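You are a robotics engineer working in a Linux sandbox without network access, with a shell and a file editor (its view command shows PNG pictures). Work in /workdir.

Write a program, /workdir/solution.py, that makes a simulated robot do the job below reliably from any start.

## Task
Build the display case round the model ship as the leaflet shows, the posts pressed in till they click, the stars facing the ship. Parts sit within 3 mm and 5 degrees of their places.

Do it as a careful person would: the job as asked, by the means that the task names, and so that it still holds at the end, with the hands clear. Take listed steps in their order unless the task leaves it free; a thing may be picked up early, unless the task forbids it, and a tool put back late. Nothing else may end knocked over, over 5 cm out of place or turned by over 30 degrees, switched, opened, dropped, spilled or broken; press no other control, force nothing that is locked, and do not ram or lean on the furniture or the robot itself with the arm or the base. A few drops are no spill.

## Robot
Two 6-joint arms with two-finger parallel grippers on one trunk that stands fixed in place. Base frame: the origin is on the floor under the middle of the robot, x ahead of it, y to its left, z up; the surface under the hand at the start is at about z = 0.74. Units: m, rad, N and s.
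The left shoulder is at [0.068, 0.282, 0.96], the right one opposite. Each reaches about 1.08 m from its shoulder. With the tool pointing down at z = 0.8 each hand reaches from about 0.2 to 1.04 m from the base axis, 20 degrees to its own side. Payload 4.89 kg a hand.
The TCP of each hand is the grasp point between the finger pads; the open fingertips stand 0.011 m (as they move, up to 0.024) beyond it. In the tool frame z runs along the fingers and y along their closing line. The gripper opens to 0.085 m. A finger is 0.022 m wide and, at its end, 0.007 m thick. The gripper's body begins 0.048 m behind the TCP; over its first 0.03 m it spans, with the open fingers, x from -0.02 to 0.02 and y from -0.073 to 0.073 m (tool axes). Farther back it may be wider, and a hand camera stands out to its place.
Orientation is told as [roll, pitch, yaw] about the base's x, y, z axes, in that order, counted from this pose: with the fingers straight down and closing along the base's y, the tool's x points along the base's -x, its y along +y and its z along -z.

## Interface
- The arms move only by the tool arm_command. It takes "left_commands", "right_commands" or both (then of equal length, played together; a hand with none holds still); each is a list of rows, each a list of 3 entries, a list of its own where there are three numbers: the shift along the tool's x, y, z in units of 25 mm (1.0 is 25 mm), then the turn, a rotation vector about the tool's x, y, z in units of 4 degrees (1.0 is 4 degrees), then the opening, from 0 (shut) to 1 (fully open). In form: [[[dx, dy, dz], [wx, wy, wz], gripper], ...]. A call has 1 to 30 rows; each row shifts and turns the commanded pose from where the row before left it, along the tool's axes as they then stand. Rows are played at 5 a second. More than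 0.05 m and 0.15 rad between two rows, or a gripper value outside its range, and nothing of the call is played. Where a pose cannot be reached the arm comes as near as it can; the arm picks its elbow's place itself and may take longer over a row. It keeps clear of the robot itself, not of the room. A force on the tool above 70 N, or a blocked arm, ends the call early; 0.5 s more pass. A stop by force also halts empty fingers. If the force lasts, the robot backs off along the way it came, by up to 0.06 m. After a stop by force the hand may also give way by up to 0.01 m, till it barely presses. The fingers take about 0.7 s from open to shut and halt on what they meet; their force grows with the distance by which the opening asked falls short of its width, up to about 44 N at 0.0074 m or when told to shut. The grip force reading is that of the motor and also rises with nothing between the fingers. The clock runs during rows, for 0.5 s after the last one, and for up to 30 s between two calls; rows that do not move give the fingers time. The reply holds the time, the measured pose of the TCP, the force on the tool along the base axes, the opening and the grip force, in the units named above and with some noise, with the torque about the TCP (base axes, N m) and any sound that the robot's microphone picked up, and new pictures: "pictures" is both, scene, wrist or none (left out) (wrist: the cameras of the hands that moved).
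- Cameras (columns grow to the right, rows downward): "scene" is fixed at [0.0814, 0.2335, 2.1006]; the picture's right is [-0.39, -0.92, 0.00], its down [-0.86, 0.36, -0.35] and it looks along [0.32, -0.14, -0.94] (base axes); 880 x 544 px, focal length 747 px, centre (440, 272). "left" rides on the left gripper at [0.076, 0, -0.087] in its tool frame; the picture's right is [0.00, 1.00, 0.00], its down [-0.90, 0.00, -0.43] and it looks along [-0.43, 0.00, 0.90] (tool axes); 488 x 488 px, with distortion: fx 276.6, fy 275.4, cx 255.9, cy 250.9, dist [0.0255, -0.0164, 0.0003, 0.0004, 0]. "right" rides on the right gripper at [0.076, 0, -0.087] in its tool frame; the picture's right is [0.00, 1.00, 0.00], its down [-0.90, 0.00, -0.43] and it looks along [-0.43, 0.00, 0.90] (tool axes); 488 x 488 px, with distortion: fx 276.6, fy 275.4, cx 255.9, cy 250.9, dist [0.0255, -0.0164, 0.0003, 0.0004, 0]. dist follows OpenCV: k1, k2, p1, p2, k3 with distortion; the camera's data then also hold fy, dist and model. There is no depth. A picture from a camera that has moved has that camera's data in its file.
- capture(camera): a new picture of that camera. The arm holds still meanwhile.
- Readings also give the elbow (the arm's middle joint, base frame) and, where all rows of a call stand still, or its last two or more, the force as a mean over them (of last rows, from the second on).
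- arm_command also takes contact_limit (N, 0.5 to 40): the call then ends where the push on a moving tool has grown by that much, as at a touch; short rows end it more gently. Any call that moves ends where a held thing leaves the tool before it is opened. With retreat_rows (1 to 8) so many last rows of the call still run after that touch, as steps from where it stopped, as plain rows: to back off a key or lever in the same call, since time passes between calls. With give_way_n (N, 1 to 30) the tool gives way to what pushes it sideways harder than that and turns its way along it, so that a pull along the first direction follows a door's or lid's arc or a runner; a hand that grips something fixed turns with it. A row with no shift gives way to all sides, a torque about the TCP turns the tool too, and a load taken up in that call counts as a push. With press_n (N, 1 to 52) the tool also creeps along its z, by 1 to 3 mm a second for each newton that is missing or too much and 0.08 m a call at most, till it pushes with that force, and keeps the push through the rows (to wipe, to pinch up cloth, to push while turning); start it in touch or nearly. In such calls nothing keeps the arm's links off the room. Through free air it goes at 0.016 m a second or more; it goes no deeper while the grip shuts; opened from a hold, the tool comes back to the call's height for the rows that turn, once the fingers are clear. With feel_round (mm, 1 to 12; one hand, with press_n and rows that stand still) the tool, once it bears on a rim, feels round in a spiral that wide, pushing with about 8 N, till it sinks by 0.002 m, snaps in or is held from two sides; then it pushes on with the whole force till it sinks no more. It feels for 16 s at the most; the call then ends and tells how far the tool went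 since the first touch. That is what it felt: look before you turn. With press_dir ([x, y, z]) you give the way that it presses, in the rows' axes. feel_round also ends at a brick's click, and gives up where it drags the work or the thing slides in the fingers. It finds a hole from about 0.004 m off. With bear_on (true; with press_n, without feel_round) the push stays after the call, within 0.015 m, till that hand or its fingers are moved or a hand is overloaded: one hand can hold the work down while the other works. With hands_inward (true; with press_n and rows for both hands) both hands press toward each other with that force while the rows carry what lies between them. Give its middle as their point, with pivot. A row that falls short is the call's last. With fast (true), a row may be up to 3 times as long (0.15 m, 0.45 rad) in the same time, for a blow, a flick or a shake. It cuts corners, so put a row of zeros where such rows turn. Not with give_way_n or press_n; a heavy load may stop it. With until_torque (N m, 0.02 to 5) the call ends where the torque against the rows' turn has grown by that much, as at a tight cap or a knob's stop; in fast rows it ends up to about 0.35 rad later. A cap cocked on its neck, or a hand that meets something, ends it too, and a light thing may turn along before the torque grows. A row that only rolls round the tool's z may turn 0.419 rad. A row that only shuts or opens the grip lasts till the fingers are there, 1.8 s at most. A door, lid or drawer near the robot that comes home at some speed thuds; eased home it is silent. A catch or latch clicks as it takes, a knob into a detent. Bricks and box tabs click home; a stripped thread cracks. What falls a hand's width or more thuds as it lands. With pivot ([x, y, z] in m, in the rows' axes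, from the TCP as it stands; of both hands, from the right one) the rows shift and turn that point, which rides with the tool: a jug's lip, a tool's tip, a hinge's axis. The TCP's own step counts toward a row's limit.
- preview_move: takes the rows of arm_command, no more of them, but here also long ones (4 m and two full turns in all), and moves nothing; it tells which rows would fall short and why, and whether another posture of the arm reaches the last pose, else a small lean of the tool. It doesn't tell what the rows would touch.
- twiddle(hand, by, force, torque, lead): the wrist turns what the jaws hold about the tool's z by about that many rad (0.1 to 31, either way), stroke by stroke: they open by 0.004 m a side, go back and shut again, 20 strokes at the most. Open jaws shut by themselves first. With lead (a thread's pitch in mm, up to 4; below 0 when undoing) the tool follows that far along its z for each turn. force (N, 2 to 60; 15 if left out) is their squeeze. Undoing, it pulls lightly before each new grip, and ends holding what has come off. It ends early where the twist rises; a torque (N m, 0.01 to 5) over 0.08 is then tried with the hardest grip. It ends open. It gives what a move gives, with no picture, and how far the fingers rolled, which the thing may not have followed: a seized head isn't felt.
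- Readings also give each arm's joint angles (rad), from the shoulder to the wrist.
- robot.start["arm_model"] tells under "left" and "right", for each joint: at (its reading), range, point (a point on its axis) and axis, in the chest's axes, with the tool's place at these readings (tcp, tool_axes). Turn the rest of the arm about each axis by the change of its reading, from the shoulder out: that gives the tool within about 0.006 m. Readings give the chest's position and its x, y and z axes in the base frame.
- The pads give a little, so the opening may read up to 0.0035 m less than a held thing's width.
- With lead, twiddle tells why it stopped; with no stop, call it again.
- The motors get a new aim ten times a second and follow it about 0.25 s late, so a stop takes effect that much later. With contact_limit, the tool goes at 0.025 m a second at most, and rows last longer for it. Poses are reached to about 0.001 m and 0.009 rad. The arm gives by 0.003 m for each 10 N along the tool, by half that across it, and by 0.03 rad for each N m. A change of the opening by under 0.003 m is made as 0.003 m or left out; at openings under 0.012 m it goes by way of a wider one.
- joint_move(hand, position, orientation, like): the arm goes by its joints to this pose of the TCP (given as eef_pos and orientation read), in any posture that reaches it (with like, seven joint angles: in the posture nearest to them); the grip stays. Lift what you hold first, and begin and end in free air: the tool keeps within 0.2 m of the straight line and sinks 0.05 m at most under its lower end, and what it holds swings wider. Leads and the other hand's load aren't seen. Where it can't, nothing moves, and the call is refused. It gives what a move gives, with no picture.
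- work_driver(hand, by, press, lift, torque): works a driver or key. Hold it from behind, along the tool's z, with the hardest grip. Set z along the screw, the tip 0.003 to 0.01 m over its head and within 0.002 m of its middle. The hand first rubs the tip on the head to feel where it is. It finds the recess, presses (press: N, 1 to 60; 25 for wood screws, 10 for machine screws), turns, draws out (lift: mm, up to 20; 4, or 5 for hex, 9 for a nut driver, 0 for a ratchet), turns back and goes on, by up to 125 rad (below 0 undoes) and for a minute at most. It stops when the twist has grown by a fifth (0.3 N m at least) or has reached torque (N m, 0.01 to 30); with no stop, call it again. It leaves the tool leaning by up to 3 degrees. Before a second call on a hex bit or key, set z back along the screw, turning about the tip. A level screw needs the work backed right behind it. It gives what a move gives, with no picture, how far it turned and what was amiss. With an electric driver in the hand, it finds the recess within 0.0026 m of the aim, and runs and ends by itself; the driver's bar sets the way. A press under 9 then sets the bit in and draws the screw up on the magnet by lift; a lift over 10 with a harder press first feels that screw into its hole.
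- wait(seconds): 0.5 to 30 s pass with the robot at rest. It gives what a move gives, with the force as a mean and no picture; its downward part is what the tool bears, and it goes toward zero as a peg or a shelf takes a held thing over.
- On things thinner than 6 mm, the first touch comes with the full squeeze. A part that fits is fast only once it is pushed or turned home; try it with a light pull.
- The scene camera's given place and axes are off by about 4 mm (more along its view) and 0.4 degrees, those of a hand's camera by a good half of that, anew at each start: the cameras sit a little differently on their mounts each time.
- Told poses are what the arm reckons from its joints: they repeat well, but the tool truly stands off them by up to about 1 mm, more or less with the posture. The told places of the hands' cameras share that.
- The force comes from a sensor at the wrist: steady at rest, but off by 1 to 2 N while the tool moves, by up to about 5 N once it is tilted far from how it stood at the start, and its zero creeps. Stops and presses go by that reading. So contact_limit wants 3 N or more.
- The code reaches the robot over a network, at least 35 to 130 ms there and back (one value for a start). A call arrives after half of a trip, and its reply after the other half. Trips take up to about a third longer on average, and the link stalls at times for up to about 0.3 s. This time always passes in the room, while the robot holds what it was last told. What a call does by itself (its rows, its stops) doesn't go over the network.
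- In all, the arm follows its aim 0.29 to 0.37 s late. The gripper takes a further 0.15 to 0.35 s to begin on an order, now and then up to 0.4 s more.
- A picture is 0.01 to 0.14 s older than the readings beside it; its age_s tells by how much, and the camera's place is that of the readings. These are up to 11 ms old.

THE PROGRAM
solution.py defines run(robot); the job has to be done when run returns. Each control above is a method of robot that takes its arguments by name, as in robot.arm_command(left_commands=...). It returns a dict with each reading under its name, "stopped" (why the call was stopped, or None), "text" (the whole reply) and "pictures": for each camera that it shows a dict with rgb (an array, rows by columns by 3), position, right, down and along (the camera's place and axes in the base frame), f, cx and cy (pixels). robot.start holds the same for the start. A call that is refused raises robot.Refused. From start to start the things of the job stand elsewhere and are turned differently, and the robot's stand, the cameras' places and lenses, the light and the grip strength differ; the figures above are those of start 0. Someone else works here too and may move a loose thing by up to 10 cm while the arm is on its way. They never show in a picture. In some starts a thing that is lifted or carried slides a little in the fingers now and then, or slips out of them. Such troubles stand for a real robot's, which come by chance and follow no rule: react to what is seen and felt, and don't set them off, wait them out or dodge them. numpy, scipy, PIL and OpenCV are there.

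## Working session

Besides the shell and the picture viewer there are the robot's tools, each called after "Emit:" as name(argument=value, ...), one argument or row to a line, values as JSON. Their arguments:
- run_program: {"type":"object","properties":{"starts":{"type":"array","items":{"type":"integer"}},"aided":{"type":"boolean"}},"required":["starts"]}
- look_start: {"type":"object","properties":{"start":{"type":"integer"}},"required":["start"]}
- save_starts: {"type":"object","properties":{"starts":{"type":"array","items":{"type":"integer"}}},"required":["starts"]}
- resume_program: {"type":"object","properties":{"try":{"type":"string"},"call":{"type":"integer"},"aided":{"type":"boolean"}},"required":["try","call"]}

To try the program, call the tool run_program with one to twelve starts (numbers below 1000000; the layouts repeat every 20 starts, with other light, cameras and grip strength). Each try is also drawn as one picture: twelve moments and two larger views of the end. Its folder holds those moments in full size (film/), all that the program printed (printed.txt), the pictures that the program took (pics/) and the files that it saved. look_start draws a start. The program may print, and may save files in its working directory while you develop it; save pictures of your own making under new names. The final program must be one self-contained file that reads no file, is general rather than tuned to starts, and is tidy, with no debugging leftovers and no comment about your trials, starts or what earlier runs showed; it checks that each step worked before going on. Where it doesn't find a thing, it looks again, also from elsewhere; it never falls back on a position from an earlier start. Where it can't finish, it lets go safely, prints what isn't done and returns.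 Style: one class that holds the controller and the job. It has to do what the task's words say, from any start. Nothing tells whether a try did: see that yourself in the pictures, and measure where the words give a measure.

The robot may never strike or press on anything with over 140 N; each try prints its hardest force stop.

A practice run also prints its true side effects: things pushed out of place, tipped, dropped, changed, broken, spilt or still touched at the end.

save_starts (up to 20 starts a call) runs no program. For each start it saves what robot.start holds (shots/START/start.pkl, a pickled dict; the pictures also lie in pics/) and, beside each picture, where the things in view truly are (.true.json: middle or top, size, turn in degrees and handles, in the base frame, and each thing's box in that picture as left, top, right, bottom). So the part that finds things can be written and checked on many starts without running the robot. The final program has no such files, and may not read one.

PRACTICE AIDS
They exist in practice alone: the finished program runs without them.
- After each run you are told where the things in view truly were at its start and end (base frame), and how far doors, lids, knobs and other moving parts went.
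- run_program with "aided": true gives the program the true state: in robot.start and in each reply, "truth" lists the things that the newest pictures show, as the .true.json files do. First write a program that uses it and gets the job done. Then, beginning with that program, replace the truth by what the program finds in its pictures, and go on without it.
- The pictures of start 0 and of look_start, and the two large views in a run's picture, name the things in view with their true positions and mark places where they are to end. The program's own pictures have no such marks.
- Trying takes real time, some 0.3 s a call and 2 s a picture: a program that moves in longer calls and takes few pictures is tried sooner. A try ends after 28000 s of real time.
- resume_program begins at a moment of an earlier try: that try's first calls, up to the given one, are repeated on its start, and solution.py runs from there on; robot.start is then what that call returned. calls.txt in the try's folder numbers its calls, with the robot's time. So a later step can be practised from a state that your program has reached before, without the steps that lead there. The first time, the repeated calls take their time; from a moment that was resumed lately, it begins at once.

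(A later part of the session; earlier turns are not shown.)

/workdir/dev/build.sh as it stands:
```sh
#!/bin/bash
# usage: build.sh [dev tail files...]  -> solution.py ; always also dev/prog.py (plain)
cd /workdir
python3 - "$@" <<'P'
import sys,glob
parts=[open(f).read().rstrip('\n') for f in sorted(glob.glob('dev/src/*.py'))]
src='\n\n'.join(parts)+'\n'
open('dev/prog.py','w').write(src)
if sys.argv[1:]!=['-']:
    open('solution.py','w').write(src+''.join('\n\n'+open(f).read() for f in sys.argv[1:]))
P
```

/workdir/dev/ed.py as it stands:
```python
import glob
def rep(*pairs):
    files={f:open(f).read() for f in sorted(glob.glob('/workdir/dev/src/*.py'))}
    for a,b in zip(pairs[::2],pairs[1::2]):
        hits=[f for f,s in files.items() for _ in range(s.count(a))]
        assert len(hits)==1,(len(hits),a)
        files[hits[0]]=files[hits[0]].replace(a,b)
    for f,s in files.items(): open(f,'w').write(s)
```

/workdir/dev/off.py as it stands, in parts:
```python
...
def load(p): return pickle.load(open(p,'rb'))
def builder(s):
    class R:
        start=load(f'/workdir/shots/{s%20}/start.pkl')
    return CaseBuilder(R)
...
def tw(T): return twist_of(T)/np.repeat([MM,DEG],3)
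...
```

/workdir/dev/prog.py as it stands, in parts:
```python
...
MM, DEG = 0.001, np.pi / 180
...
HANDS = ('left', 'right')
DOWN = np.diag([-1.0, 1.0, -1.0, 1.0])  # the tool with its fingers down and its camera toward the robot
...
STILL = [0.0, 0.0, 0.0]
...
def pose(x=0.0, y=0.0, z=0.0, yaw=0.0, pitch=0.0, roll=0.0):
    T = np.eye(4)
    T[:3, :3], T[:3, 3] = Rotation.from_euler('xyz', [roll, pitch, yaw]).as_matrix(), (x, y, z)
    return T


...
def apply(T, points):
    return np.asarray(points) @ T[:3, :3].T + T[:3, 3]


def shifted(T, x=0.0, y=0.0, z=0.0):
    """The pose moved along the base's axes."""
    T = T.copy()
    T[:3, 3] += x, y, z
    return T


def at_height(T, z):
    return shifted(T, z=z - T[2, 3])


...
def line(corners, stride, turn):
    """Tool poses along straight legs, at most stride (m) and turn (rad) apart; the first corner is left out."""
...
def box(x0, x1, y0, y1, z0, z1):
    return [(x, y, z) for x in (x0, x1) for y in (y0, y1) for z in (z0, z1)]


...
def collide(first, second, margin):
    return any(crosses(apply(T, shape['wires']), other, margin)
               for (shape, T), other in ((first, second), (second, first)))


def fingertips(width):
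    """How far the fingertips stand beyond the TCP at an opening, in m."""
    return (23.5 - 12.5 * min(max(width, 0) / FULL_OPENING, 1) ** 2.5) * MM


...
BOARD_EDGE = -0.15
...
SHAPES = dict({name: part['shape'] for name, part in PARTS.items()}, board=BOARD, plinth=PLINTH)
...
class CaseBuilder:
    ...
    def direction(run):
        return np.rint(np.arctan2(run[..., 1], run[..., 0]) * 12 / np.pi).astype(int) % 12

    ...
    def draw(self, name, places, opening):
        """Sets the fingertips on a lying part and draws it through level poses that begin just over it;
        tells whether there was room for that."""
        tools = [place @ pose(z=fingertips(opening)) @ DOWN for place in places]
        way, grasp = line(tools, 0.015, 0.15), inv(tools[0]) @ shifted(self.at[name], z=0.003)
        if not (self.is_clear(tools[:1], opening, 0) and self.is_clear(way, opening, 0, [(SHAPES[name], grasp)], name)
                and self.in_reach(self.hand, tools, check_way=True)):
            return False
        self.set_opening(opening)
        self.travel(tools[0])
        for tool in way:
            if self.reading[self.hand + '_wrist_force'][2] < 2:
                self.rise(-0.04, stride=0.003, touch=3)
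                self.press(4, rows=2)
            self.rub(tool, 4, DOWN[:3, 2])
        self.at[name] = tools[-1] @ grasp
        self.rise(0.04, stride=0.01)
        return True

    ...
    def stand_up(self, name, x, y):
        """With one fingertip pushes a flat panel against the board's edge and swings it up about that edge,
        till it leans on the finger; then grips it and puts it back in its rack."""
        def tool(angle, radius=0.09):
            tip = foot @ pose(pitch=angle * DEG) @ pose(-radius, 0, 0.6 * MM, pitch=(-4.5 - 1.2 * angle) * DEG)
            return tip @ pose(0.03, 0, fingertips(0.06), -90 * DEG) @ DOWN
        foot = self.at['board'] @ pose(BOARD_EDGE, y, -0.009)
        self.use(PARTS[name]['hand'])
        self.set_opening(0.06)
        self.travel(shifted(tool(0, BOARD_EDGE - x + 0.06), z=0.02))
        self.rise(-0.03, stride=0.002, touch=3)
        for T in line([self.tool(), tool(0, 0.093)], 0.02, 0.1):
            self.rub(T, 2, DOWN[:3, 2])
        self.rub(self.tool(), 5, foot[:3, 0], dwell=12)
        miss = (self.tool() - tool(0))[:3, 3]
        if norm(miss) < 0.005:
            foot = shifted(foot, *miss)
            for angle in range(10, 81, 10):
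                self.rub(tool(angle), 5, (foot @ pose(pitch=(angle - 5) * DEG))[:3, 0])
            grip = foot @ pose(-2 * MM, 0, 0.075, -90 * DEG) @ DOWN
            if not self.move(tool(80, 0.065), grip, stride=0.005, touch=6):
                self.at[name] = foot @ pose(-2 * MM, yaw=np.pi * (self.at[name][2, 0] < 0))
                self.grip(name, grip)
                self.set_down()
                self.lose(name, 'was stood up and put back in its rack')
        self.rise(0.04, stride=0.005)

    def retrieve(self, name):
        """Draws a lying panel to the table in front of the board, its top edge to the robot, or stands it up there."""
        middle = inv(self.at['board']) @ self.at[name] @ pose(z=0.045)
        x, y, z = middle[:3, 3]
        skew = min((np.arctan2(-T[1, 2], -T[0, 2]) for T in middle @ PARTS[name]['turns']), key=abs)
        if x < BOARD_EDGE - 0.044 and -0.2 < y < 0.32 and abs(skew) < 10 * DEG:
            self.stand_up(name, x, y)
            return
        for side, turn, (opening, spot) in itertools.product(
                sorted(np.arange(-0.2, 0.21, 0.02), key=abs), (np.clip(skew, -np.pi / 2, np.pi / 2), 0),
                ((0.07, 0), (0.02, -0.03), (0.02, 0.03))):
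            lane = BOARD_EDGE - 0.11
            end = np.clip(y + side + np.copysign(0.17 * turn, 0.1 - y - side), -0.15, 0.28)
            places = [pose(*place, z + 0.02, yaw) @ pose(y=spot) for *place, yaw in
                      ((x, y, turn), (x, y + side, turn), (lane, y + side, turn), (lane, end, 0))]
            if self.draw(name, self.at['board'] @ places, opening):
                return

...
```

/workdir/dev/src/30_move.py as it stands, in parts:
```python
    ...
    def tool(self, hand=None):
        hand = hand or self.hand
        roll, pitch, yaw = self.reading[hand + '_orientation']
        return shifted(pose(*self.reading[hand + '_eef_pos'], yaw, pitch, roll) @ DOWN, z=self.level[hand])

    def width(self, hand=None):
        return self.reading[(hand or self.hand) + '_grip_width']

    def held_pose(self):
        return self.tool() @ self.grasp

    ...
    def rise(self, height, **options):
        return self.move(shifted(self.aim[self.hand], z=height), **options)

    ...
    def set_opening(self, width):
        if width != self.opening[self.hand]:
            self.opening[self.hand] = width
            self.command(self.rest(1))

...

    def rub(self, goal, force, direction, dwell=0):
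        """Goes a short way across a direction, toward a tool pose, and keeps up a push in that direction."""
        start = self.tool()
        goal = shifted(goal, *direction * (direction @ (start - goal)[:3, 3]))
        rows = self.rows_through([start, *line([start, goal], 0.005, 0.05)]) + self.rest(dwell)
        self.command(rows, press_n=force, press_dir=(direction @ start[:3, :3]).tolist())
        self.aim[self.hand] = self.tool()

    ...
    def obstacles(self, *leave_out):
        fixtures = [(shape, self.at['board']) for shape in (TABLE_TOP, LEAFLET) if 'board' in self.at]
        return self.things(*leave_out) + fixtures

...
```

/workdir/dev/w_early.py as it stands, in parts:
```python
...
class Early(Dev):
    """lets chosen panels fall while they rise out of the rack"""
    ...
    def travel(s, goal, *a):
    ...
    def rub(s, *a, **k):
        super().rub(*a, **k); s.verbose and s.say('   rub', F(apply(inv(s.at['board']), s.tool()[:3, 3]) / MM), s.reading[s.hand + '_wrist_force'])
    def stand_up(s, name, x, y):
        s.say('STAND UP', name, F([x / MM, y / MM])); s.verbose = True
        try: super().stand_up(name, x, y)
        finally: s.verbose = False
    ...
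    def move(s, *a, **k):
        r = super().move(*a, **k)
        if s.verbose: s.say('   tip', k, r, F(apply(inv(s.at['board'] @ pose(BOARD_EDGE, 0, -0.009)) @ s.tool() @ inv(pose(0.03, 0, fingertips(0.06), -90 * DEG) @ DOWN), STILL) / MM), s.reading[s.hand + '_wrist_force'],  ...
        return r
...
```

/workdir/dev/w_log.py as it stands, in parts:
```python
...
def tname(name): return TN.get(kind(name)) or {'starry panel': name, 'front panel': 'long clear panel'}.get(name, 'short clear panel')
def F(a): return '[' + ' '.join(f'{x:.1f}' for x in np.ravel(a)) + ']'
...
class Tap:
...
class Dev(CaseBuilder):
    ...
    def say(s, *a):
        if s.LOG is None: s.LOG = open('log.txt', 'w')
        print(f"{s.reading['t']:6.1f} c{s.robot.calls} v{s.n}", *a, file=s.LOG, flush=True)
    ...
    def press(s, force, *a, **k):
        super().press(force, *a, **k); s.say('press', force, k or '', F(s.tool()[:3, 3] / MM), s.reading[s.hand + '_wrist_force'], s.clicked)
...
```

```bash
cd /workdir && cat dev/mock.py | head -40; cat dev/off.py | head -40; cat dev/w_resume.py dev/w_r1.py
```

```text
# kinematic stand-in for planning tests
from off import *
class Mock:
    class Refused(Exception): pass
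    def __init__(s,k):
        s.start=load(f'/workdir/shots/{k}/start.pkl'); s.r=dict(s.start); s.c=None; s.worst=0; s.rows=0; s.path=[]
    def arm_command(s,**kw):
        c=s.c; h='left' if 'left_commands' in kw else 'right'; T=c.tool(h); q=np.array(s.r[h+'_joint angles'],float); r=dict(s.r)
        for d,w,g in kw[h+'_commands']:
            assert norm(d)*0.025<0.05 and norm(w)*4*DEG<0.15
            T=T@step(np.r_[np.array(d)*0.025,np.array(w)*4*DEG]); s.rows+=1
            for _ in range(10):
                P,A,t=c.chain(h,q); m=np.r_[(T-t)[:3,3],twist_of(T@inv(t))[3:]]
                if norm(m)<1e-4: break
                J=np.r_[np.cross(A,t[:3,3]-P).T,A.T]; q+=np.clip(J.T@np.linalg.solve(J@J.T+1e-4*np.eye(6),m),-.3,.3)
            s.worst=max(s.worst,norm(m)); s.path.append(T[:3,3])
        r[h+'_eef_pos']=T[:3,3]; r[h+'_orientation']=Rotation.from_matrix((T@DOWN)[:3,:3]).as_euler('xyz'); r[h+'_joint angles']=q
        r[h+'_grip_width']=max(g*0.085,s.width) ; r['stopped']=None; r['heard']=['snap'] if 'press_n' in kw else None; s.r=r; return r
class Blind(CaseBuilder):
    notes=()
    def look(s,camera=None): return None
    def locate(s,name,views,loose): s.robot.width=PARTS[name]['width']
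    def follow_plinth(s,v,n): pass
    def orient_stars(s,T,v): return T
    def fit_thing(s,name,guess,*a): return guess,0
    def lower_into(s,T,feel): s.move(s.holding_at(T,0)); s.notes+=(f"put {s.hand[0]} {np.round(lean(s.tool())[:2]/DEG).astype(int)} {heading(s.tool())/DEG:.0f}",); return 0
    def fetch(s,name): super().fetch(name); s.notes+=(f"take {s.hand[0]} {np.round(lean(s.tool())[:2]/DEG).astype(int)} {heading(s.tool())/DEG:.0f}",)
    def press(s,*a,**k): s.clicked=True
def scene(k,ship=None):
    m=Mock(k); m.width=0; c=Blind(m); m.c=c; v=load(sdir(20+k)+'/v003.pkl'); P=tr(v,'black plinth')[0]['centre']; B=pose(P[0]+.005,0,.749)
    c.use('right'); c.use('left'); c.stand=dict(zip(['ship',*POSTS,'cover',*PANELS],[FORECOURT,*HOLDERS,RAILS,*[RACKS[j] for j in (3,1,0,2)]]))
    c.at.update(board=B,plinth=pose(P[0],0,.773)); c.at.update({n:c.stand_of(n) for n in PARTS})
    t=tr(v,'model ship')[0]; c.at['ship']=pose(*t['centre'],np.radians(t['yaw']+180))@pose(0.0085,0,-0.015) if ship is None else ship
    return m,c
if __name__=='__main__':
  import time
  for k in range(int(sys.argv[1]),20,2):
    m,c=scene(k); t0=time.time(); o=c.at['ship']; e=''
    try:
        for n in (PARTS if k<3 else ['ship']): c.install_next()
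# offline helpers on logged views
import sys; sys.path.insert(0,'/workdir/dev')
import pickle, glob, numpy as np, cv2
from prog import *
from geo import save, grid, gam
def load(p): return pickle.load(open(p,'rb'))
def builder(s):
    class R:
        start=load(f'/workdir/shots/{s%20}/start.pkl')
    return CaseBuilder(R)
def getview(c,path,state=True):
    d=load(path) if isinstance(path,str) else path; v=dict(d,rgb=d['rgb'].astype(np.float32),screens=[])
    if d['camera'] in HANDS: v['screens']=[(gripper_model(round(d['width']/MM),False),d['carrier'])]
    if 'green' not in v:
        r, g, b = np.log(cv2.GaussianBlur(v['rgb'], (0, 0), 0.7) + 10).transpose(2, 0, 1)
        v.update(green=np.minimum(g - r - 0.15, g - b + 0.15) / 0.15, red=(r - np.maximum(g, b) - 0.7) / 0.4, blue=(b - np.maximum(r, g) - 0.28) / 0.25, warm=r - b)
    if state:
        c.mount=dict(d['mount']); c.at=dict(d['at']); c.held=d['held']; c.grasp=d['grasp']; c.hand=d['hand']
        if d['camera'] in HANDS:
            T=d['carrier']; c.reading=dict(c.reading); h=d['camera']
            c.reading[h+'_eef_pos']=T[:3,3]; c.reading[h+'_orientation']=Rotation.from_matrix((T@DOWN)[:3,:3]).as_euler('xyz'); c.reading[h+'_grip_width']=d['width']
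    return v
def tr(v,name): return [t for t in v['truth'] if t['name']==name]
def fmt(a): return ' '.join(f'{x:6.1f}' for x in a)
def tw(T): return twist_of(T)/np.repeat([MM,DEG],3)
def overlay(c,v,items,f=2,g=0.7,screens=(),crop=None):
    im=cv2.resize(gam(v['rgb'],g),None,fx=f,fy=f,interpolation=cv2.INTER_CUBIC); allp=[]
    P=lambda p:tuple(np.rint(((p+0.5)*f-0.5)*16).astype(int))
    for shape,T in items:
        e=c.edges(v,shape,T,[*items,*screens],T,4)
        if e is None: continue
        miss,h=c.peaks(e['sharp'],1.0); allp.append(e['uv'])
        for uv,t,m,hh in zip(e['uv'],e['tangent'],miss,h):
            col=(0,255,0) if abs(m)<0.5 and hh>.5 else (255,255,0) if abs(m)<1.1 and hh>.5 else (255,0,255)
            cv2.line(im,P(uv-0.45*t),P(uv+0.45*t),col,1,cv2.LINE_AA,4)
    if crop:
        p=np.concatenate(allp) if allp else np.array([[244,244]]); m=(p.min(0)+p.max(0))/2*f; M=np.float32([[1,0,crop[0]/2-m[0]],[0,1,crop[1]/2-m[1]]]).round()
        im=cv2.warpAffine(im,M,crop)
    return np.ascontiguousarray(im[::-1,::-1]) if v['camera']!='scene' else im
def sdir(s): return sorted(glob.glob(f'/workdir/runs/*_start{s}'))[-1]
def run(robot):
    first = pickle.load(open(f'/workdir/shots/{START}/start.pkl', 'rb')); d = pickle.load(open(STATE, 'rb'))
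    tap = Tap(robot); now = robot.start; tap.start = first
    c = Dev(tap); tap.owner = c; c.reading = now
    for k in ('mount', 'at', 'held', 'grasp', 'hand', 'lost', 'home', 'done', 'stand', 'level', 'opening', 'tries'): setattr(c, k, d[k])
    c.aim = {h: c.tool(h) for h in HANDS}; c.survey = lambda: None
    tweak(c); c.build()
START, STATE = 149, '/workdir/runs/019_start149/v045.pkl'
ATTEMPTS = 5
def tweak(c):
    u = c.undone; c.undone = lambda: u() if 'front left post' in u() else []
    c.lost['front left post'] = c.at.pop('front left post')
```

```bash
cd /workdir/dev && python3 - <<'E'
from ed import rep
rep("pitch=(-4.5 - 1.2 * angle) * DEG)","pitch=(-4.5 - 1.5 * angle) * DEG)",
"for angle in range(10, 81, 10):","for angle in range(10, 71, 10):",
"if not self.move(tool(80, 0.065), grip, stride=0.005, touch=6):","if not self.move(grip, stride=0.005, touch=6):")
E
cat > w_x4.py <<'E'
def run(robot):
    first = pickle.load(open(f'/workdir/shots/{START}/start.pkl', 'rb')); d = pickle.load(open(STATE, 'rb'))
    tap = Tap(robot); now = robot.start; tap.start = first
    c = Early(tap); tap.owner = c; c.reading = now
    for k in ('mount', 'at', 'held', 'grasp', 'hand', 'lost', 'home', 'done', 'stand', 'level', 'opening', 'tries'): setattr(c, k, d[k])
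    c.aim = {h: c.tool(h) for h in HANDS}
    name = list(c.lost)[0]
    def lay():
        foot = c.at['board'] @ pose(-0.15, Y, -0.009); c.say('   GRIPPED', F(c.width() / MM))
        c.move(foot @ pose(-0.008, 0, 0.002, pitch=-15 * DEG) @ pose(0, 0, 0.075, -90 * DEG) @ DOWN)
        c.at[name] = c.held_pose(); c.held = None; c.set_opening(0.04)
    c.set_down = lay
    for k in range(N):
        c.move(at_height(c.aim[c.hand], 0.9))
        c.at.pop(name, None); c.travel(c.at['board'] @ pose(-0.2, Y, 0.15, -90 * DEG) @ DOWN)
        r = c.robot.capture(camera=c.hand)
        t = min((t for t in r['truth'] if t['name'] == tname(name)), key=lambda t: t['centre'][0])
        x, y, z = apply(inv(c.at['board']), t['centre']); c.say('panel', t['centre'], t['yaw'], t['tilt'])
        if x > -0.19: break
        c.at[name] = c.at['board'] @ pose(x + 0.045, y, -0.0075, pitch=-np.pi / 2)
        try: c.stand_up(name, x, y)
        except RuntimeError as e: c.say('!!', e)
E
cat > w_s.py <<'E'
START, STATE, Y, N = 3, '/workdir/runs/041_start3/v068.pkl', 0.226, 6
E
./build.sh dev/w_log.py dev/w_early.py dev/w_s.py dev/w_x4.py
cat > st.py <<'E'
from off import *
def state(run, n):
    s=int(run.split('start')[1]); c=builder(s); d=load(f'/workdir/runs/{run}/v{n:03d}.pkl')
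    for k in ('mount','at','held','grasp','hand','lost','home','done','stand','level','opening','tries','aim','reading'): setattr(c,k,d[k])
    c.fumbles=1
    return c
E
python3 - <<'E'
import sys; sys.path.insert(0,'/workdir/dev')
from st import *
for run,n in (('041_start11',43),('041_start9',43)):
    c=state(run,n); name=list(c.lost)[0]; T=c.at[name]
    print(run,tw(inv(c.at['board'])@T).round(1))
    for dz in (0,0.003,0.006,0.01):
        print(dz,[k for k,t in zip([*[n for n in c.at if n!=name],'table','leaflet'],c.obstacles(name)) if collide((SHAPES[name],shifted(T,z=dz)),t,0)])
    print((apply(inv(c.at['board'])@T,np.array(box(0,0,-82,82,0,90))[:4]*MM)/MM).round())
E
```

```text
041_start11 [ 80.6 241.5  28.    6.8 110.2  -9.4]
0 ['table', 'leaflet']
0.003 []
0.006 []
0.01 []
[[ 67. 161.  33.]
 [150. 145.   2.]
 [ 94. 322.  23.]
 [177. 307.  -8.]]
041_start9 [163.4 219.8  -3.7 -99.1  11.  143.8]
0 ['table', 'leaflet']
0.003 ['leaflet']
0.006 []
0.01 []
[[175. 301.  -8.]
 [ 92. 315.  24.]
 [152. 139.   1.]
 [ 69. 152.  32.]]
```

Emit:
resume_program(
  try="041_start3",
  call=308,
  aided=true,
)

```text
start 3: the program ran to its end; ended at 832 s after 105 calls; force stops 0; side effects: none; picture: runs/042_start3/film.png
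truly, at the start (base frame, m): model ship middle [0.631, 0.439, 0.761], turned 156.0 degrees; short clear panel middle [0.553, 0.225, 0.794], turned -90.0 degrees; short clear panel middle [0.603, 0.225, 0.794], turned -90.0 degrees; long clear panel middle [0.653, 0.225, 0.794], turned -90.0 degrees; starry panel middle [0.703, 0.225, 0.794], turned -90.0 degrees; clear cover middle [0.678, -0.25, 0.772], turned -90.0 degrees; corner post middle [0.528, -0.165, 0.808], turned -90.0 degrees; corner post middle [0.528, -0.225, 0.808], turned -90.0 degrees; corner post middle [0.528, -0.285, 0.808], turned -90.0 degrees; corner post middle [0.528, -0.345, 0.808], turned -90.0 degrees; black plinth middle [0.623, 0.0, 0.774], turned -90.0 degrees; project board middle [0.628, 0.0, 0.756], turned -90.0 degrees; leaflet middle [0.883, 0.0, 0.873], turned -90.0 degrees
truly, at the end (base frame, m): model ship middle [0.628, -0.009, 0.806], turned -91.0 degrees; short clear panel middle [0.439, 0.25, 0.741], turned -90.0 degrees; short clear panel middle [0.627, -0.087, 0.818], turned -1.0 degrees; long clear panel middle [0.659, 0.224, 0.794], turned -90.0 degrees; starry panel middle [0.684, -0.002, 0.818], turned -91.0 degrees; clear cover middle [0.68, -0.251, 0.772], turned -90.0 degrees; corner post middle [0.685, 0.084, 0.817], turned -91.0 degrees; corner post middle [0.573, 0.086, 0.817], turned -91.0 degrees; corner post middle [0.683, -0.088, 0.817], turned -91.0 degrees; corner post middle [0.571, -0.086, 0.817], turned -91.0 degrees; project board middle [0.632, 0.0, 0.756], turned -90.0 degrees; black plinth middle [0.628, -0.001, 0.774], turned -91.0 degrees
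```

```bash
cd /workdir && grep -vE "rub \[-2[0-9][0-9]|tip \{\}" $(ls -d runs/* | tail -1)/log.txt | cut -c1-130
```

```text
 645.6 c4 v0 panel [0.374, 0.226, 0.741] -90.0 90
 645.6 c4 v0 STAND UP left panel [-254.7 226.5]
 652.7 c7 v0    tip {'stride': 0.002, 'touch': 3} True [-164.0 226.5 0.8] [0.7, -0.1, 1.8] [60.5] left lean [-0.1 -4.5] yaw -90 st
 668.5 c16 v0    rub [-197.5 226.4 78.7] [-9.5, 2.0, 6.6]
 669.9 c17 v0    rub [-189.3 226.5 91.3] [-8.1, 0.5, 7.7]
 671.3 c18 v0    rub [-175.9 226.7 97.7] [-0.4, -0.4, 0.6]
 672.6 c19 v0    rub [-164.5 226.9 101.1] [0.3, -0.3, 0.3]
 675.0 c20 v0    tip {'stride': 0.005, 'touch': 6} False [-31.3 226.2 56.6] [0.4, 0.2, 0.3] [60.7] left lean [0.1 -0.1] yaw -90 
 678.3 c22 v0    tip {'stride': 0.008} False [-31.2 226.2 76.6] [0.4, 0.4, -0.8] [2.7] left lean [-0.3 -0.1] yaw -90 
 678.3 c22 v0    GRIPPED [2.7]
 681.5 c24 v0 !! the left panel was stood up and put back in its rack
 683.0 c25 v0   heard thud None tcp [451.2 225.9 899.4]
 685.0 c27 v0 panel [0.417, 0.227, 0.741] -90.0 90
 685.0 c27 v0 STAND UP left panel [-211.7 227.6]
 692.1 c30 v0    tip {'stride': 0.002, 'touch': 3} True [-121.3 228.1 1.1] [1.2, 0.3, 1.2] [60.0] left lean [0.3 -4.3] yaw -90 sto
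 704.2 c37 v0    rub [-196.5 227.7 78.4] [-9.0, 1.4, 5.7]
 705.5 c38 v0    rub [-187.7 227.6 91.7] [-7.9, 3.2, 8.0]
 707.0 c39 v0    rub [-174.9 227.4 99.5] [-0.6, 1.4, 0.8]
 708.4 c40 v0    rub [-164.0 227.5 102.3] [-0.4, 0.3, 0.2]
 710.7 c41 v0    tip {'stride': 0.005, 'touch': 6} False [-29.7 226.9 56.1] [0.2, 0.1, 0.3] [61.2] left lean [0.2 -0.2] yaw -90 
 714.2 c43 v0    tip {'stride': 0.008} False [-29.8 227.1 76.2] [0.1, 0.3, -0.8] [2.7] left lean [0.2 -0.1] yaw -90 
 714.2 c43 v0    GRIPPED [2.7]
 717.3 c45 v0 !! the left panel was stood up and put back in its rack
 718.9 c46 v0   heard thud None tcp [451.0 225.4 899.3]
 720.9 c48 v0 panel [0.418, 0.225, 0.741] -90.0 90
 720.9 c48 v0 STAND UP left panel [-210.7 225.6]
 727.7 c51 v0    tip {'stride': 0.002, 'touch': 3} True [-120.5 225.4 1.1] [0.3, -0.1, 0.9] [60.0] left lean [-0.2 -4.3] yaw -90 s
 740.0 c58 v0    rub [-194.6 225.6 78.8] [-9.5, 2.7, 6.2]
 741.3 c59 v0    rub [-185.7 225.8 92.2] [-7.8, 0.1, 7.4]
 742.7 c60 v0    rub [-173.4 225.7 99.0] [-0.8, 1.8, 0.4]
 744.0 c61 v0    rub [-160.7 225.9 102.1] [-0.1, -0.8, 0.2]
 746.4 c62 v0    tip {'stride': 0.005, 'touch': 6} False [-28.2 225.8 56.1] [0.1, 0.3, 0.3] [60.0] left lean [0.1 -0.1] yaw -90 
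 749.7 c64 v0    tip {'stride': 0.008} False [-28.4 225.7 75.8] [0.4, 0.5, -0.7] [2.7] left lean [0.1 -0.1] yaw -90 
 749.7 c64 v0    GRIPPED [2.7]
 752.8 c66 v0 !! the left panel was stood up and put back in its rack
 754.4 c67 v0   heard thud None tcp [451.0 225.3 899.4]
 756.4 c69 v0 panel [0.417, 0.226, 0.741] -89.0 90
 756.4 c69 v0 STAND UP left panel [-211.7 226.6]
 763.3 c72 v0    tip {'stride': 0.002, 'touch': 3} True [-121.7 226.8 0.9] [-0.1, 0.6, 0.7] [60.0] left lean [0.1 -4.3] yaw -90 st
 775.6 c79 v0    rub [-193.4 226.4 78.9] [-7.9, 2.4, 5.2]
 776.9 c80 v0    rub [-184.9 226.3 91.8] [-7.2, 0.9, 7.2]
 778.3 c81 v0    rub [-172.2 226.1 99.3] [-1.1, -0.3, 0.3]
 779.7 c82 v0    rub [-161.2 226.4 102.8] [0.2, -0.9, 0.0]
 782.0 c83 v0    tip {'stride': 0.005, 'touch': 6} False [-26.9 226.5 57.4] [0.3, 1.0, 3.6] [64.5] left lean [-0.3 -0.2] yaw -90 
 795.3 c86 v0    tip {'stride': 0.015} False [-27.1 226.2 105.7] [-0.1, 0.5, -0.2] [38.0] left lean [-0.3 0.1] yaw -90 
 795.3 c86 v0 !! the left panel was not between the fingers
 798.4 c89 v0 panel [0.436, 0.225, 0.867] -90.0 177
 798.4 c89 v0 STAND UP left panel [-192.7 225.6]
 800.0 c90 v0   heard thud None tcp [428.3 225.5 896.8]
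 805.0 c92 v0    tip {'stride': 0.002, 'touch': 3} True [-102.3 225.6 3.7] [0.3, 0.9, 1.5] [60.5] left lean [0.2 -4.3] yaw -90 sto
 812.3 c95 v0    tip {'stride': 0.005} False [-82.9 225.3 42.7] [0.5, 0.4, -0.8] [60.5] left lean [-0.2 -4.8] yaw -90 
 815.5 c98 v0 panel [0.397, 0.251, 0.741] -89.0 90
 815.5 c98 v0 STAND UP left panel [-231.7 251.6]
 821.0 c100 v0    tip {'stride': 0.002, 'touch': 3} True [-141.1 252.2 0.8] [0.3, 0.7, 1.2] [60.5] left lean [0.2 -4.5] yaw -90 st
 832.0 c105 v0    tip {'stride': 0.005} False [-81.9 251.9 40.3] [0.7, 0.7, -0.3] [60.5] left lean [0.1 -4.7] yaw -90 
```

```bash
cd /workdir/dev && python3 - <<'E'
from ed import rep
rep('''    def rub(self, goal, force, direction, dwell=0):
        """Goes a short way across a direction, toward a tool pose, and keeps up a push in that direction."""
        start = self.tool()
        goal = shifted(goal, *direction * (direction @ (start - goal)[:3, 3]))
''','''    def rub(self, start, goal, force, direction, dwell=0):
        """From wherever it stands the tool makes the move between two poses, and keeps up a push in a direction."""
''',
'''        for tool in way:
            if self.reading[self.hand + '_wrist_force'][2] < 2:
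                self.rise(-0.04, stride=0.003, touch=3)
                self.press(4, rows=2)
            self.rub(tool, 4, DOWN[:3, 2])
        self.at[name] = tools[-1] @ grasp
''','''        for start, goal in zip([tools[0], *way], way):
            if self.reading[self.hand + '_wrist_force'][2] < 2:
                self.rise(-0.04, stride=0.003, touch=3)
                self.press(4, rows=2)
            self.rub(start, goal, 4, DOWN[:3, 2])
            self.at[name] = goal @ grasp
            if norm(self.reading[self.hand + '_wrist_force'][:2]) > 7:
                break
''',
'''        self.travel(shifted(tool(0, BOARD_EDGE - x + 0.06), z=0.02))
        self.rise(-0.03, stride=0.002, touch=3)
        for T in line([self.tool(), tool(0, 0.093)], 0.02, 0.1):
            self.rub(T, 2, DOWN[:3, 2])
        self.rub(self.tool(), 5, foot[:3, 0], dwell=12)
''','''        self.travel(shifted(tool(0, BOARD_EDGE - x + 0.06), z=0.02))
        self.rise(-0.03, stride=0.002, touch=3)
        self.rub(self.tool(), at_height(tool(0, 0.093), self.tool()[2, 3]), 2, DOWN[:3, 2])
        self.rub(tool(0), tool(0), 5, foot[:3, 0], dwell=12)
''',
"self.rub(tool(angle), 5, (foot","self.rub(tool(angle - 10), tool(angle), 5, (foot",
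"grip = foot @ pose(-2 * MM, 0, 0.075, -90 * DEG) @ DOWN","grip = foot @ pose(-2 * MM, 0, 0.088, -90 * DEG) @ DOWN",
"if x < BOARD_EDGE - 0.044 and -0.2 < y","if -0.16 < x - BOARD_EDGE < -0.044 and -0.2 < y")
s=open('w_x4.py').read()
s=s.replace("pose(0, 0, 0.075, -90","pose(0, 0, 0.088, -90")
s=s.replace("        x, y, z = apply(inv(c.at['board'])","        B = [b for b in r['truth'] if b['name'] == 'long clear panel'][0]['centre']; c.say('board', B)\n        x, y, z = apply(inv(c.at['board'])")
open('w_x4.py','w').write(s)
E
./build.sh dev/w_log.py dev/w_early.py dev/w_s.py dev/w_x4.py
```

```text
(no output)
```

Emit:
resume_program(
  try="041_start3",
  call=308,
  aided=true,
)

```text
start 3: the program ran to its end; ended at 795 s after 83 calls; force stops 0; side effects: none; picture: runs/043_start3/film.png
truly, at the start (base frame, m): model ship middle [0.631, 0.439, 0.761], turned 156.0 degrees; short clear panel middle [0.553, 0.225, 0.794], turned -90.0 degrees; short clear panel middle [0.603, 0.225, 0.794], turned -90.0 degrees; long clear panel middle [0.653, 0.225, 0.794], turned -90.0 degrees; starry panel middle [0.703, 0.225, 0.794], turned -90.0 degrees; clear cover middle [0.678, -0.25, 0.772], turned -90.0 degrees; corner post middle [0.528, -0.165, 0.808], turned -90.0 degrees; corner post middle [0.528, -0.225, 0.808], turned -90.0 degrees; corner post middle [0.528, -0.285, 0.808], turned -90.0 degrees; corner post middle [0.528, -0.345, 0.808], turned -90.0 degrees; black plinth middle [0.623, 0.0, 0.774], turned -90.0 degrees; project board middle [0.628, 0.0, 0.756], turned -90.0 degrees; leaflet middle [0.883, 0.0, 0.873], turned -90.0 degrees
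truly, at the end (base frame, m): model ship middle [0.624, -0.009, 0.806], turned -90.0 degrees; short clear panel middle [0.412, 0.192, 0.741], turned -132.0 degrees; short clear panel middle [0.625, -0.087, 0.818], turned 0.0 degrees; long clear panel middle [0.654, 0.225, 0.794], turned -90.0 degrees; starry panel middle [0.68, -0.001, 0.818], turned -90.0 degrees; clear cover middle [0.678, -0.25, 0.772], turned -90.0 degrees; corner post middle [0.681, 0.085, 0.817], turned -90.0 degrees; corner post middle [0.569, 0.086, 0.817], turned -90.0 degrees; corner post middle [0.68, -0.087, 0.817], turned -91.0 degrees; corner post middle [0.568, -0.086, 0.817], turned -90.0 degrees; black plinth middle [0.625, -0.001, 0.774], turned -90.0 degrees; project board middle [0.629, 0.0, 0.756], turned -90.0 degrees
```

```bash
cd /workdir && grep -vE "tip \{\}|'touch': 3|0.008|thud|STAND" $(ls -d runs/* | tail -1)/log.txt | cut -c1-120
```

```text
 645.6 c4 v0 board [0.653, 0.225, 0.794]
 645.6 c4 v0 panel [0.374, 0.226, 0.741] -90.0 90
 656.5 c8 v0    rub [-215.6 226.9 12.3] [-2.0, 0.4, 4.0]
 659.9 c9 v0    rub [-211.2 226.4 12.0] [-3.1, 0.5, 5.0]
 661.5 c10 v0    rub [-211.4 226.9 29.0] [-5.7, 1.1, 0.2]
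 663.1 c11 v0    rub [-209.3 226.8 47.0] [-5.2, 0.8, 0.8]
 664.8 c12 v0    rub [-205.2 226.7 63.6] [-5.5, 2.2, 2.0]
 666.4 c13 v0    rub [-198.3 226.7 79.2] [-5.8, -1.2, 4.0]
 667.9 c14 v0    rub [-189.4 226.9 92.5] [-5.2, 1.7, 5.0]
 669.4 c15 v0    rub [-178.5 227.2 101.8] [-0.7, -0.8, 1.3]
 670.8 c16 v0    rub [-165.5 227.0 107.5] [0.0, 1.0, 0.2]
 673.6 c17 v0    tip {'stride': 0.005, 'touch': 6} False [-32.3 226.6 70.1] [0.2, 1.0, 3.9] [63.5] left lean [0.1 0.3] y
 678.8 c20 v0    tip {'stride': 0.015} False [-31.8 225.8 118.3] [0.1, 0.2, -0.4] [33.5] left lean [0.0 0.0] yaw -90 
 678.8 c20 v0 !! the left panel was not between the fingers
 681.7 c23 v0 board [0.653, 0.225, 0.794]
 681.7 c23 v0 panel [0.437, 0.225, 0.854] -90.0 178
 689.4 c27 v0    rub [-215.3 225.6 15.3] [-1.1, 0.2, 2.5]
 692.8 c28 v0    rub [-206.2 225.2 15.3] [-1.0, 0.5, 2.9]
 695.5 c29 v0    tip {'stride': 0.005} False [-85.2 225.5 42.8] [0.6, 0.0, -0.5] [60.5] left lean [-0.0 -4.6] yaw -90 
 698.6 c32 v0 board [0.653, 0.225, 0.794]
 698.6 c32 v0 panel [0.396, 0.226, 0.741] -90.0 90
 706.9 c35 v0    rub [-215.4 226.3 12.4] [-2.3, 0.2, 3.7]
 710.3 c36 v0    rub [-210.9 226.5 12.2] [-3.0, 0.8, 4.0]
 711.9 c37 v0    rub [-211.2 226.3 29.0] [-5.2, 0.5, 0.1]
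 713.4 c38 v0    rub [-209.3 226.5 46.8] [-5.6, 1.0, 0.8]
 715.0 c39 v0    rub [-204.7 226.8 63.7] [-6.7, 0.4, 2.4]
 716.5 c40 v0    rub [-198.5 226.6 78.3] [-6.0, -0.5, 3.6]
 718.1 c41 v0    rub [-189.8 226.6 92.2] [-5.6, 0.1, 5.4]
 719.4 c42 v0    rub [-178.0 226.5 101.7] [-0.7, 1.5, 1.1]
 720.8 c43 v0    rub [-166.0 226.7 107.2] [0.4, 0.1, -0.2]
 723.7 c44 v0    tip {'stride': 0.005, 'touch': 6} False [-30.6 226.7 70.6] [-0.2, 0.0, 3.5] [64.0] left lean [0.1 0.0] 
 728.1 c47 v0    tip {'stride': 0.015} False [-31.1 226.7 119.4] [0.3, 0.2, -0.4] [33.3] left lean [0.4 -0.3] yaw -90 
 728.1 c47 v0 !! the left panel was not between the fingers
 731.1 c50 v0 board [0.653, 0.225, 0.794]
 731.1 c50 v0 panel [0.437, 0.225, 0.854] -90.0 178
 739.2 c54 v0    rub [-216.1 225.7 12.3] [-1.9, -0.3, 3.2]
 742.5 c55 v0    rub [-214.6 225.6 12.2] [-4.9, 1.2, 1.7]
 744.1 c56 v0    rub [-214.8 225.8 29.9] [-5.6, 1.0, 0.0]
 745.7 c57 v0    rub [-213.0 225.5 46.8] [-8.1, 0.4, 1.7]
 747.3 c58 v0    rub [-208.8 225.8 64.2] [-8.3, 1.1, 3.3]
 748.9 c59 v0    rub [-202.2 225.7 79.8] [-7.0, 0.5, 3.5]
 750.4 c60 v0    rub [-194.1 226.1 93.4] [-5.6, 0.7, 4.5]
 751.8 c61 v0    rub [-182.5 225.4 101.9] [0.3, 0.3, -1.9]
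 753.1 c62 v0    rub [-168.0 225.6 104.5] [0.4, 0.2, -2.3]
 755.1 c63 v0    tip {'stride': 0.005, 'touch': 6} False [-35.3 225.4 69.9] [0.5, 0.4, -0.1] [60.0] left lean [0.0 -0.1]
 760.0 c66 v0    tip {'stride': 0.015} False [-35.4 225.5 119.7] [0.1, 0.7, -0.3] [16.0] left lean [0.0 -0.1] yaw -90 
 760.0 c66 v0 !! the left panel was not between the fingers
 762.9 c69 v0 board [0.654, 0.225, 0.794]
 762.9 c69 v0 panel [0.403, 0.192, 0.741] -132.0 90
 772.5 c73 v0    rub [-215.4 192.4 15.6] [-0.6, 0.2, 0.6]
 775.9 c74 v0    rub [-206.2 192.1 15.2] [-0.5, 0.1, 0.6]
 778.6 c75 v0    tip {'stride': 0.005} False [-84.3 192.3 43.0] [0.1, 0.4, -0.6] [60.5] left lean [0.3 -4.6] yaw -90 
 781.8 c78 v0 board [0.654, 0.225, 0.794]
 781.8 c78 v0 panel [0.412, 0.192, 0.741] -132.0 90
 789.2 c81 v0    rub [-215.5 192.9 15.2] [-0.9, -0.2, 0.8]
 792.6 c82 v0    rub [-206.8 192.8 15.1] [-1.4, 0.8, 2.3]
 795.4 c83 v0    tip {'stride': 0.005} False [-84.5 192.7 42.9] [0.1, 0.2, -0.5] [60.5] left lean [-0.2 -4.5] yaw -90 
```

```bash
cd /workdir && ls runs/043_start3/pics | grep png | tail -8; ls runs/043_start3/film; python3 - <<'E'
import cv2,glob,numpy as np
f=sorted(glob.glob('runs/043_start3/pics/*left.png'))[-6:]
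ims=[cv2.imread(x)[::-1,::-1] for x in f]
cv2.imwrite('pics/stuck.png',np.vstack([np.hstack(ims[:3]),np.hstack(ims[3:])]))
E
```

```text
357_left.png
361_left.png
381_left.png
390_left.png
409_left.png
429_left.png
438_left.png
00_635s.png
01_635s.png
02_669s.png
03_669s.png
04_707s.png
05_707s.png
06_746s.png
07_746s.png
08_787s.png
09_787s.png
10_795s.png
11_795s.png
```

View /workdir/pics/stuck.png

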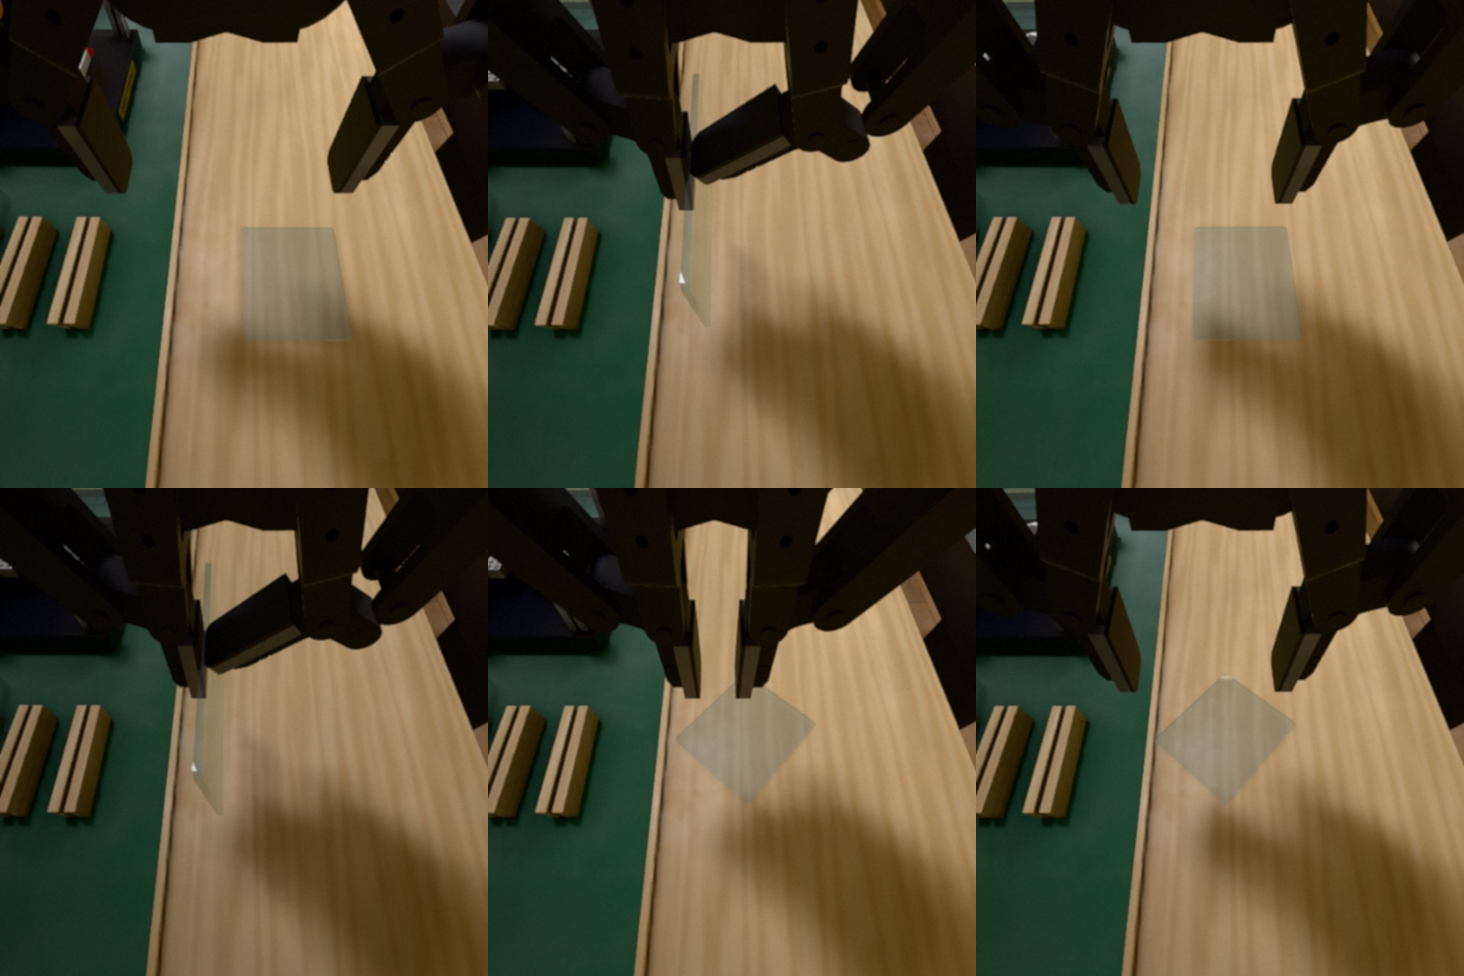

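```bash
cd /workdir/dev && cat > w_x5.py <<'E'
def run(robot):
    first = pickle.load(open(f'/workdir/shots/{START}/start.pkl', 'rb')); d = pickle.load(open(STATE, 'rb'))
    tap = Tap(robot); now = robot.start; tap.start = first
    c = Early(tap); tap.owner = c; c.reading = now
    for k in ('mount', 'at', 'held', 'grasp', 'hand', 'lost', 'home', 'done', 'stand', 'level', 'opening', 'tries'): setattr(c, k, d[k])
    c.aim = {h: c.tool(h) for h in HANDS}
    name = list(c.lost)[0]
    def truth():
        r = c.robot.capture(camera=c.hand); c.pic = r['pictures'][c.hand]['rgb']
        return min((t for t in r['truth'] if t['name'] == tname(name)), key=lambda t: t['centre'][0])
    def tool(angle, radius=0.09, lean=None):
        lean = np.interp(angle, *zip(*LEAN)) if lean is None else lean
        return foot @ pose(pitch=angle * DEG) @ pose(-radius, 0, 0.0006, pitch=(-angle - lean) * DEG) @ tip
    def tell(tag, look=True):
        p = apply(inv(foot0) @ c.tool() @ inv(tip), STILL) / MM
        f = c.reading[c.hand + '_wrist_force']; t = truth() if look else None
        c.say(tag, 'tip', F(p[[0, 2]]), 'R %.1f' % norm(p[[0, 2]]), 'F', f, 'w', F(c.width() / MM), t and (t['centre'], t['tilt']))
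    for k, (W, LEAN, force, end, last) in enumerate(CASES):
        for _ in range(3):
            c.move(at_height(c.aim[c.hand], 0.9)); c.at.pop(name, None); c.travel(c.at['board'] @ pose(-0.2, 0.226, 0.15, -90 * DEG) @ DOWN); c.set_opening(W)
            t = truth(); x, y, z = apply(inv(c.at['board']), t['centre']); c.say('panel', t['centre'], t['yaw'], t['tilt'])
            if x < -0.19 and abs(t['yaw'] % 180 - 90) < 10: break
            c.at[name] = pose(*t['centre'], (t['yaw'] + 90) * DEG) @ pose(0.045, pitch=-np.pi / 2); c.retrieve(name)
        c.at.pop(name, None)
        foot = foot0 = c.at['board'] @ pose(BOARD_EDGE, y, -0.009)
        tip = pose(W / 2, 0, fingertips(W), -90 * DEG) @ DOWN
        c.travel(shifted(tool(0, BOARD_EDGE - x + 0.06), z=0.02))
        c.rise(-0.03, stride=0.002, touch=3); c.say(f'== {k} {W, LEAN, force, end, last}')
        c.rub(c.tool(), at_height(tool(0, 0.093), c.tool()[2, 3]), 2, DOWN[:3, 2])
        c.rub(tool(0), tool(0), force, foot[:3, 0], dwell=12); tell('wall', False)
        foot = shifted(foot, *(c.tool() - tool(0))[:3, 3])
        angles = np.linspace(0, end, 9)
        for a, b in zip(angles, angles[1:]):
            c.rub(tool(a), tool(b), force, (foot @ pose(pitch=(a + b) / 2 * DEG))[:3, 0])
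            if b > 58: tell(f'  arc {b:.1f}', b == end)
        cv2.imwrite(f'end{k}.png', c.pic[::-1, ::-1, ::-1])
        stop = c.move(c.aim[c.hand] @ pose(z=0.015), stride=0.005, touch=last); tell(f'lowered {stop}')
        cv2.imwrite(f'low{k}.png', c.pic[::-1, ::-1, ::-1])
        grip = foot @ pose(-2 * MM, 0, 0.085, -90 * DEG) @ DOWN
        if not stop:
            stop = c.move(grip, stride=0.005, touch=6)
            c.set_opening(0.0); tell('SHUT')
        if not stop and 0.0015 < c.width() < 0.005:
            c.move(foot @ pose(-0.008, 0, 0.002, pitch=-15 * DEG) @ inv(foot) @ grip)
        c.set_opening(W)
E
cat > w_s.py <<'E'
START, STATE = 3, '/workdir/runs/041_start3/v068.pkl'
CASES = [(0.06, ((0, 4.5), (90, 4.5)), 5, 80, 12), (0.06, ((0, 4.5), (90, 4.5)), 5, 70, 15), (0.06, ((0, 4.5), (90, -5)), 5, 80, 20),
         (0.06, ((0, 4.5), (50, 20), (90, 0)), 5, 70, 15), (0.06, ((0, 4.5), (30, 35), (90, 0)), 5, 70, 15)] * 2
E
./build.sh dev/w_log.py dev/w_early.py dev/w_s.py dev/w_x5.py
```

```text
(no output)
```

Emit:
resume_program(
  try="041_start3",
  call=308,
  aided=true,
)

```text
start 3: the program ran to its end; ended at 1021 s after 255 calls; force stops 0; side effects: case side a is still touched; picture: runs/044_start3/film.png
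truly, at the start (base frame, m): model ship middle [0.631, 0.439, 0.761], turned 156.0 degrees; short clear panel middle [0.553, 0.225, 0.794], turned -90.0 degrees; short clear panel middle [0.603, 0.225, 0.794], turned -90.0 degrees; long clear panel middle [0.653, 0.225, 0.794], turned -90.0 degrees; starry panel middle [0.703, 0.225, 0.794], turned -90.0 degrees; clear cover middle [0.678, -0.25, 0.772], turned -90.0 degrees; corner post middle [0.528, -0.165, 0.808], turned -90.0 degrees; corner post middle [0.528, -0.225, 0.808], turned -90.0 degrees; corner post middle [0.528, -0.285, 0.808], turned -90.0 degrees; corner post middle [0.528, -0.345, 0.808], turned -90.0 degrees; black plinth middle [0.623, 0.0, 0.774], turned -90.0 degrees; project board middle [0.628, 0.0, 0.756], turned -90.0 degrees; leaflet middle [0.883, 0.0, 0.873], turned -90.0 degrees
truly, at the end (base frame, m): model ship middle [0.625, -0.009, 0.806], turned -90.0 degrees; short clear panel middle [0.445, 0.226, 0.778], turned -90.0 degrees; short clear panel middle [0.625, -0.087, 0.818], turned 0.0 degrees; long clear panel middle [0.655, 0.225, 0.794], turned -90.0 degrees; starry panel middle [0.681, -0.001, 0.818], turned -90.0 degrees; clear cover middle [0.679, -0.25, 0.772], turned -90.0 degrees; corner post middle [0.682, 0.085, 0.817], turned -90.0 degrees; corner post middle [0.57, 0.086, 0.817], turned -90.0 degrees; corner post middle [0.681, -0.087, 0.817], turned -91.0 degrees; corner post middle [0.569, -0.086, 0.817], turned -90.0 degrees; black plinth middle [0.626, -0.001, 0.774], turned -90.0 degrees; project board middle [0.63, 0.0, 0.756], turned -90.0 degrees
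```

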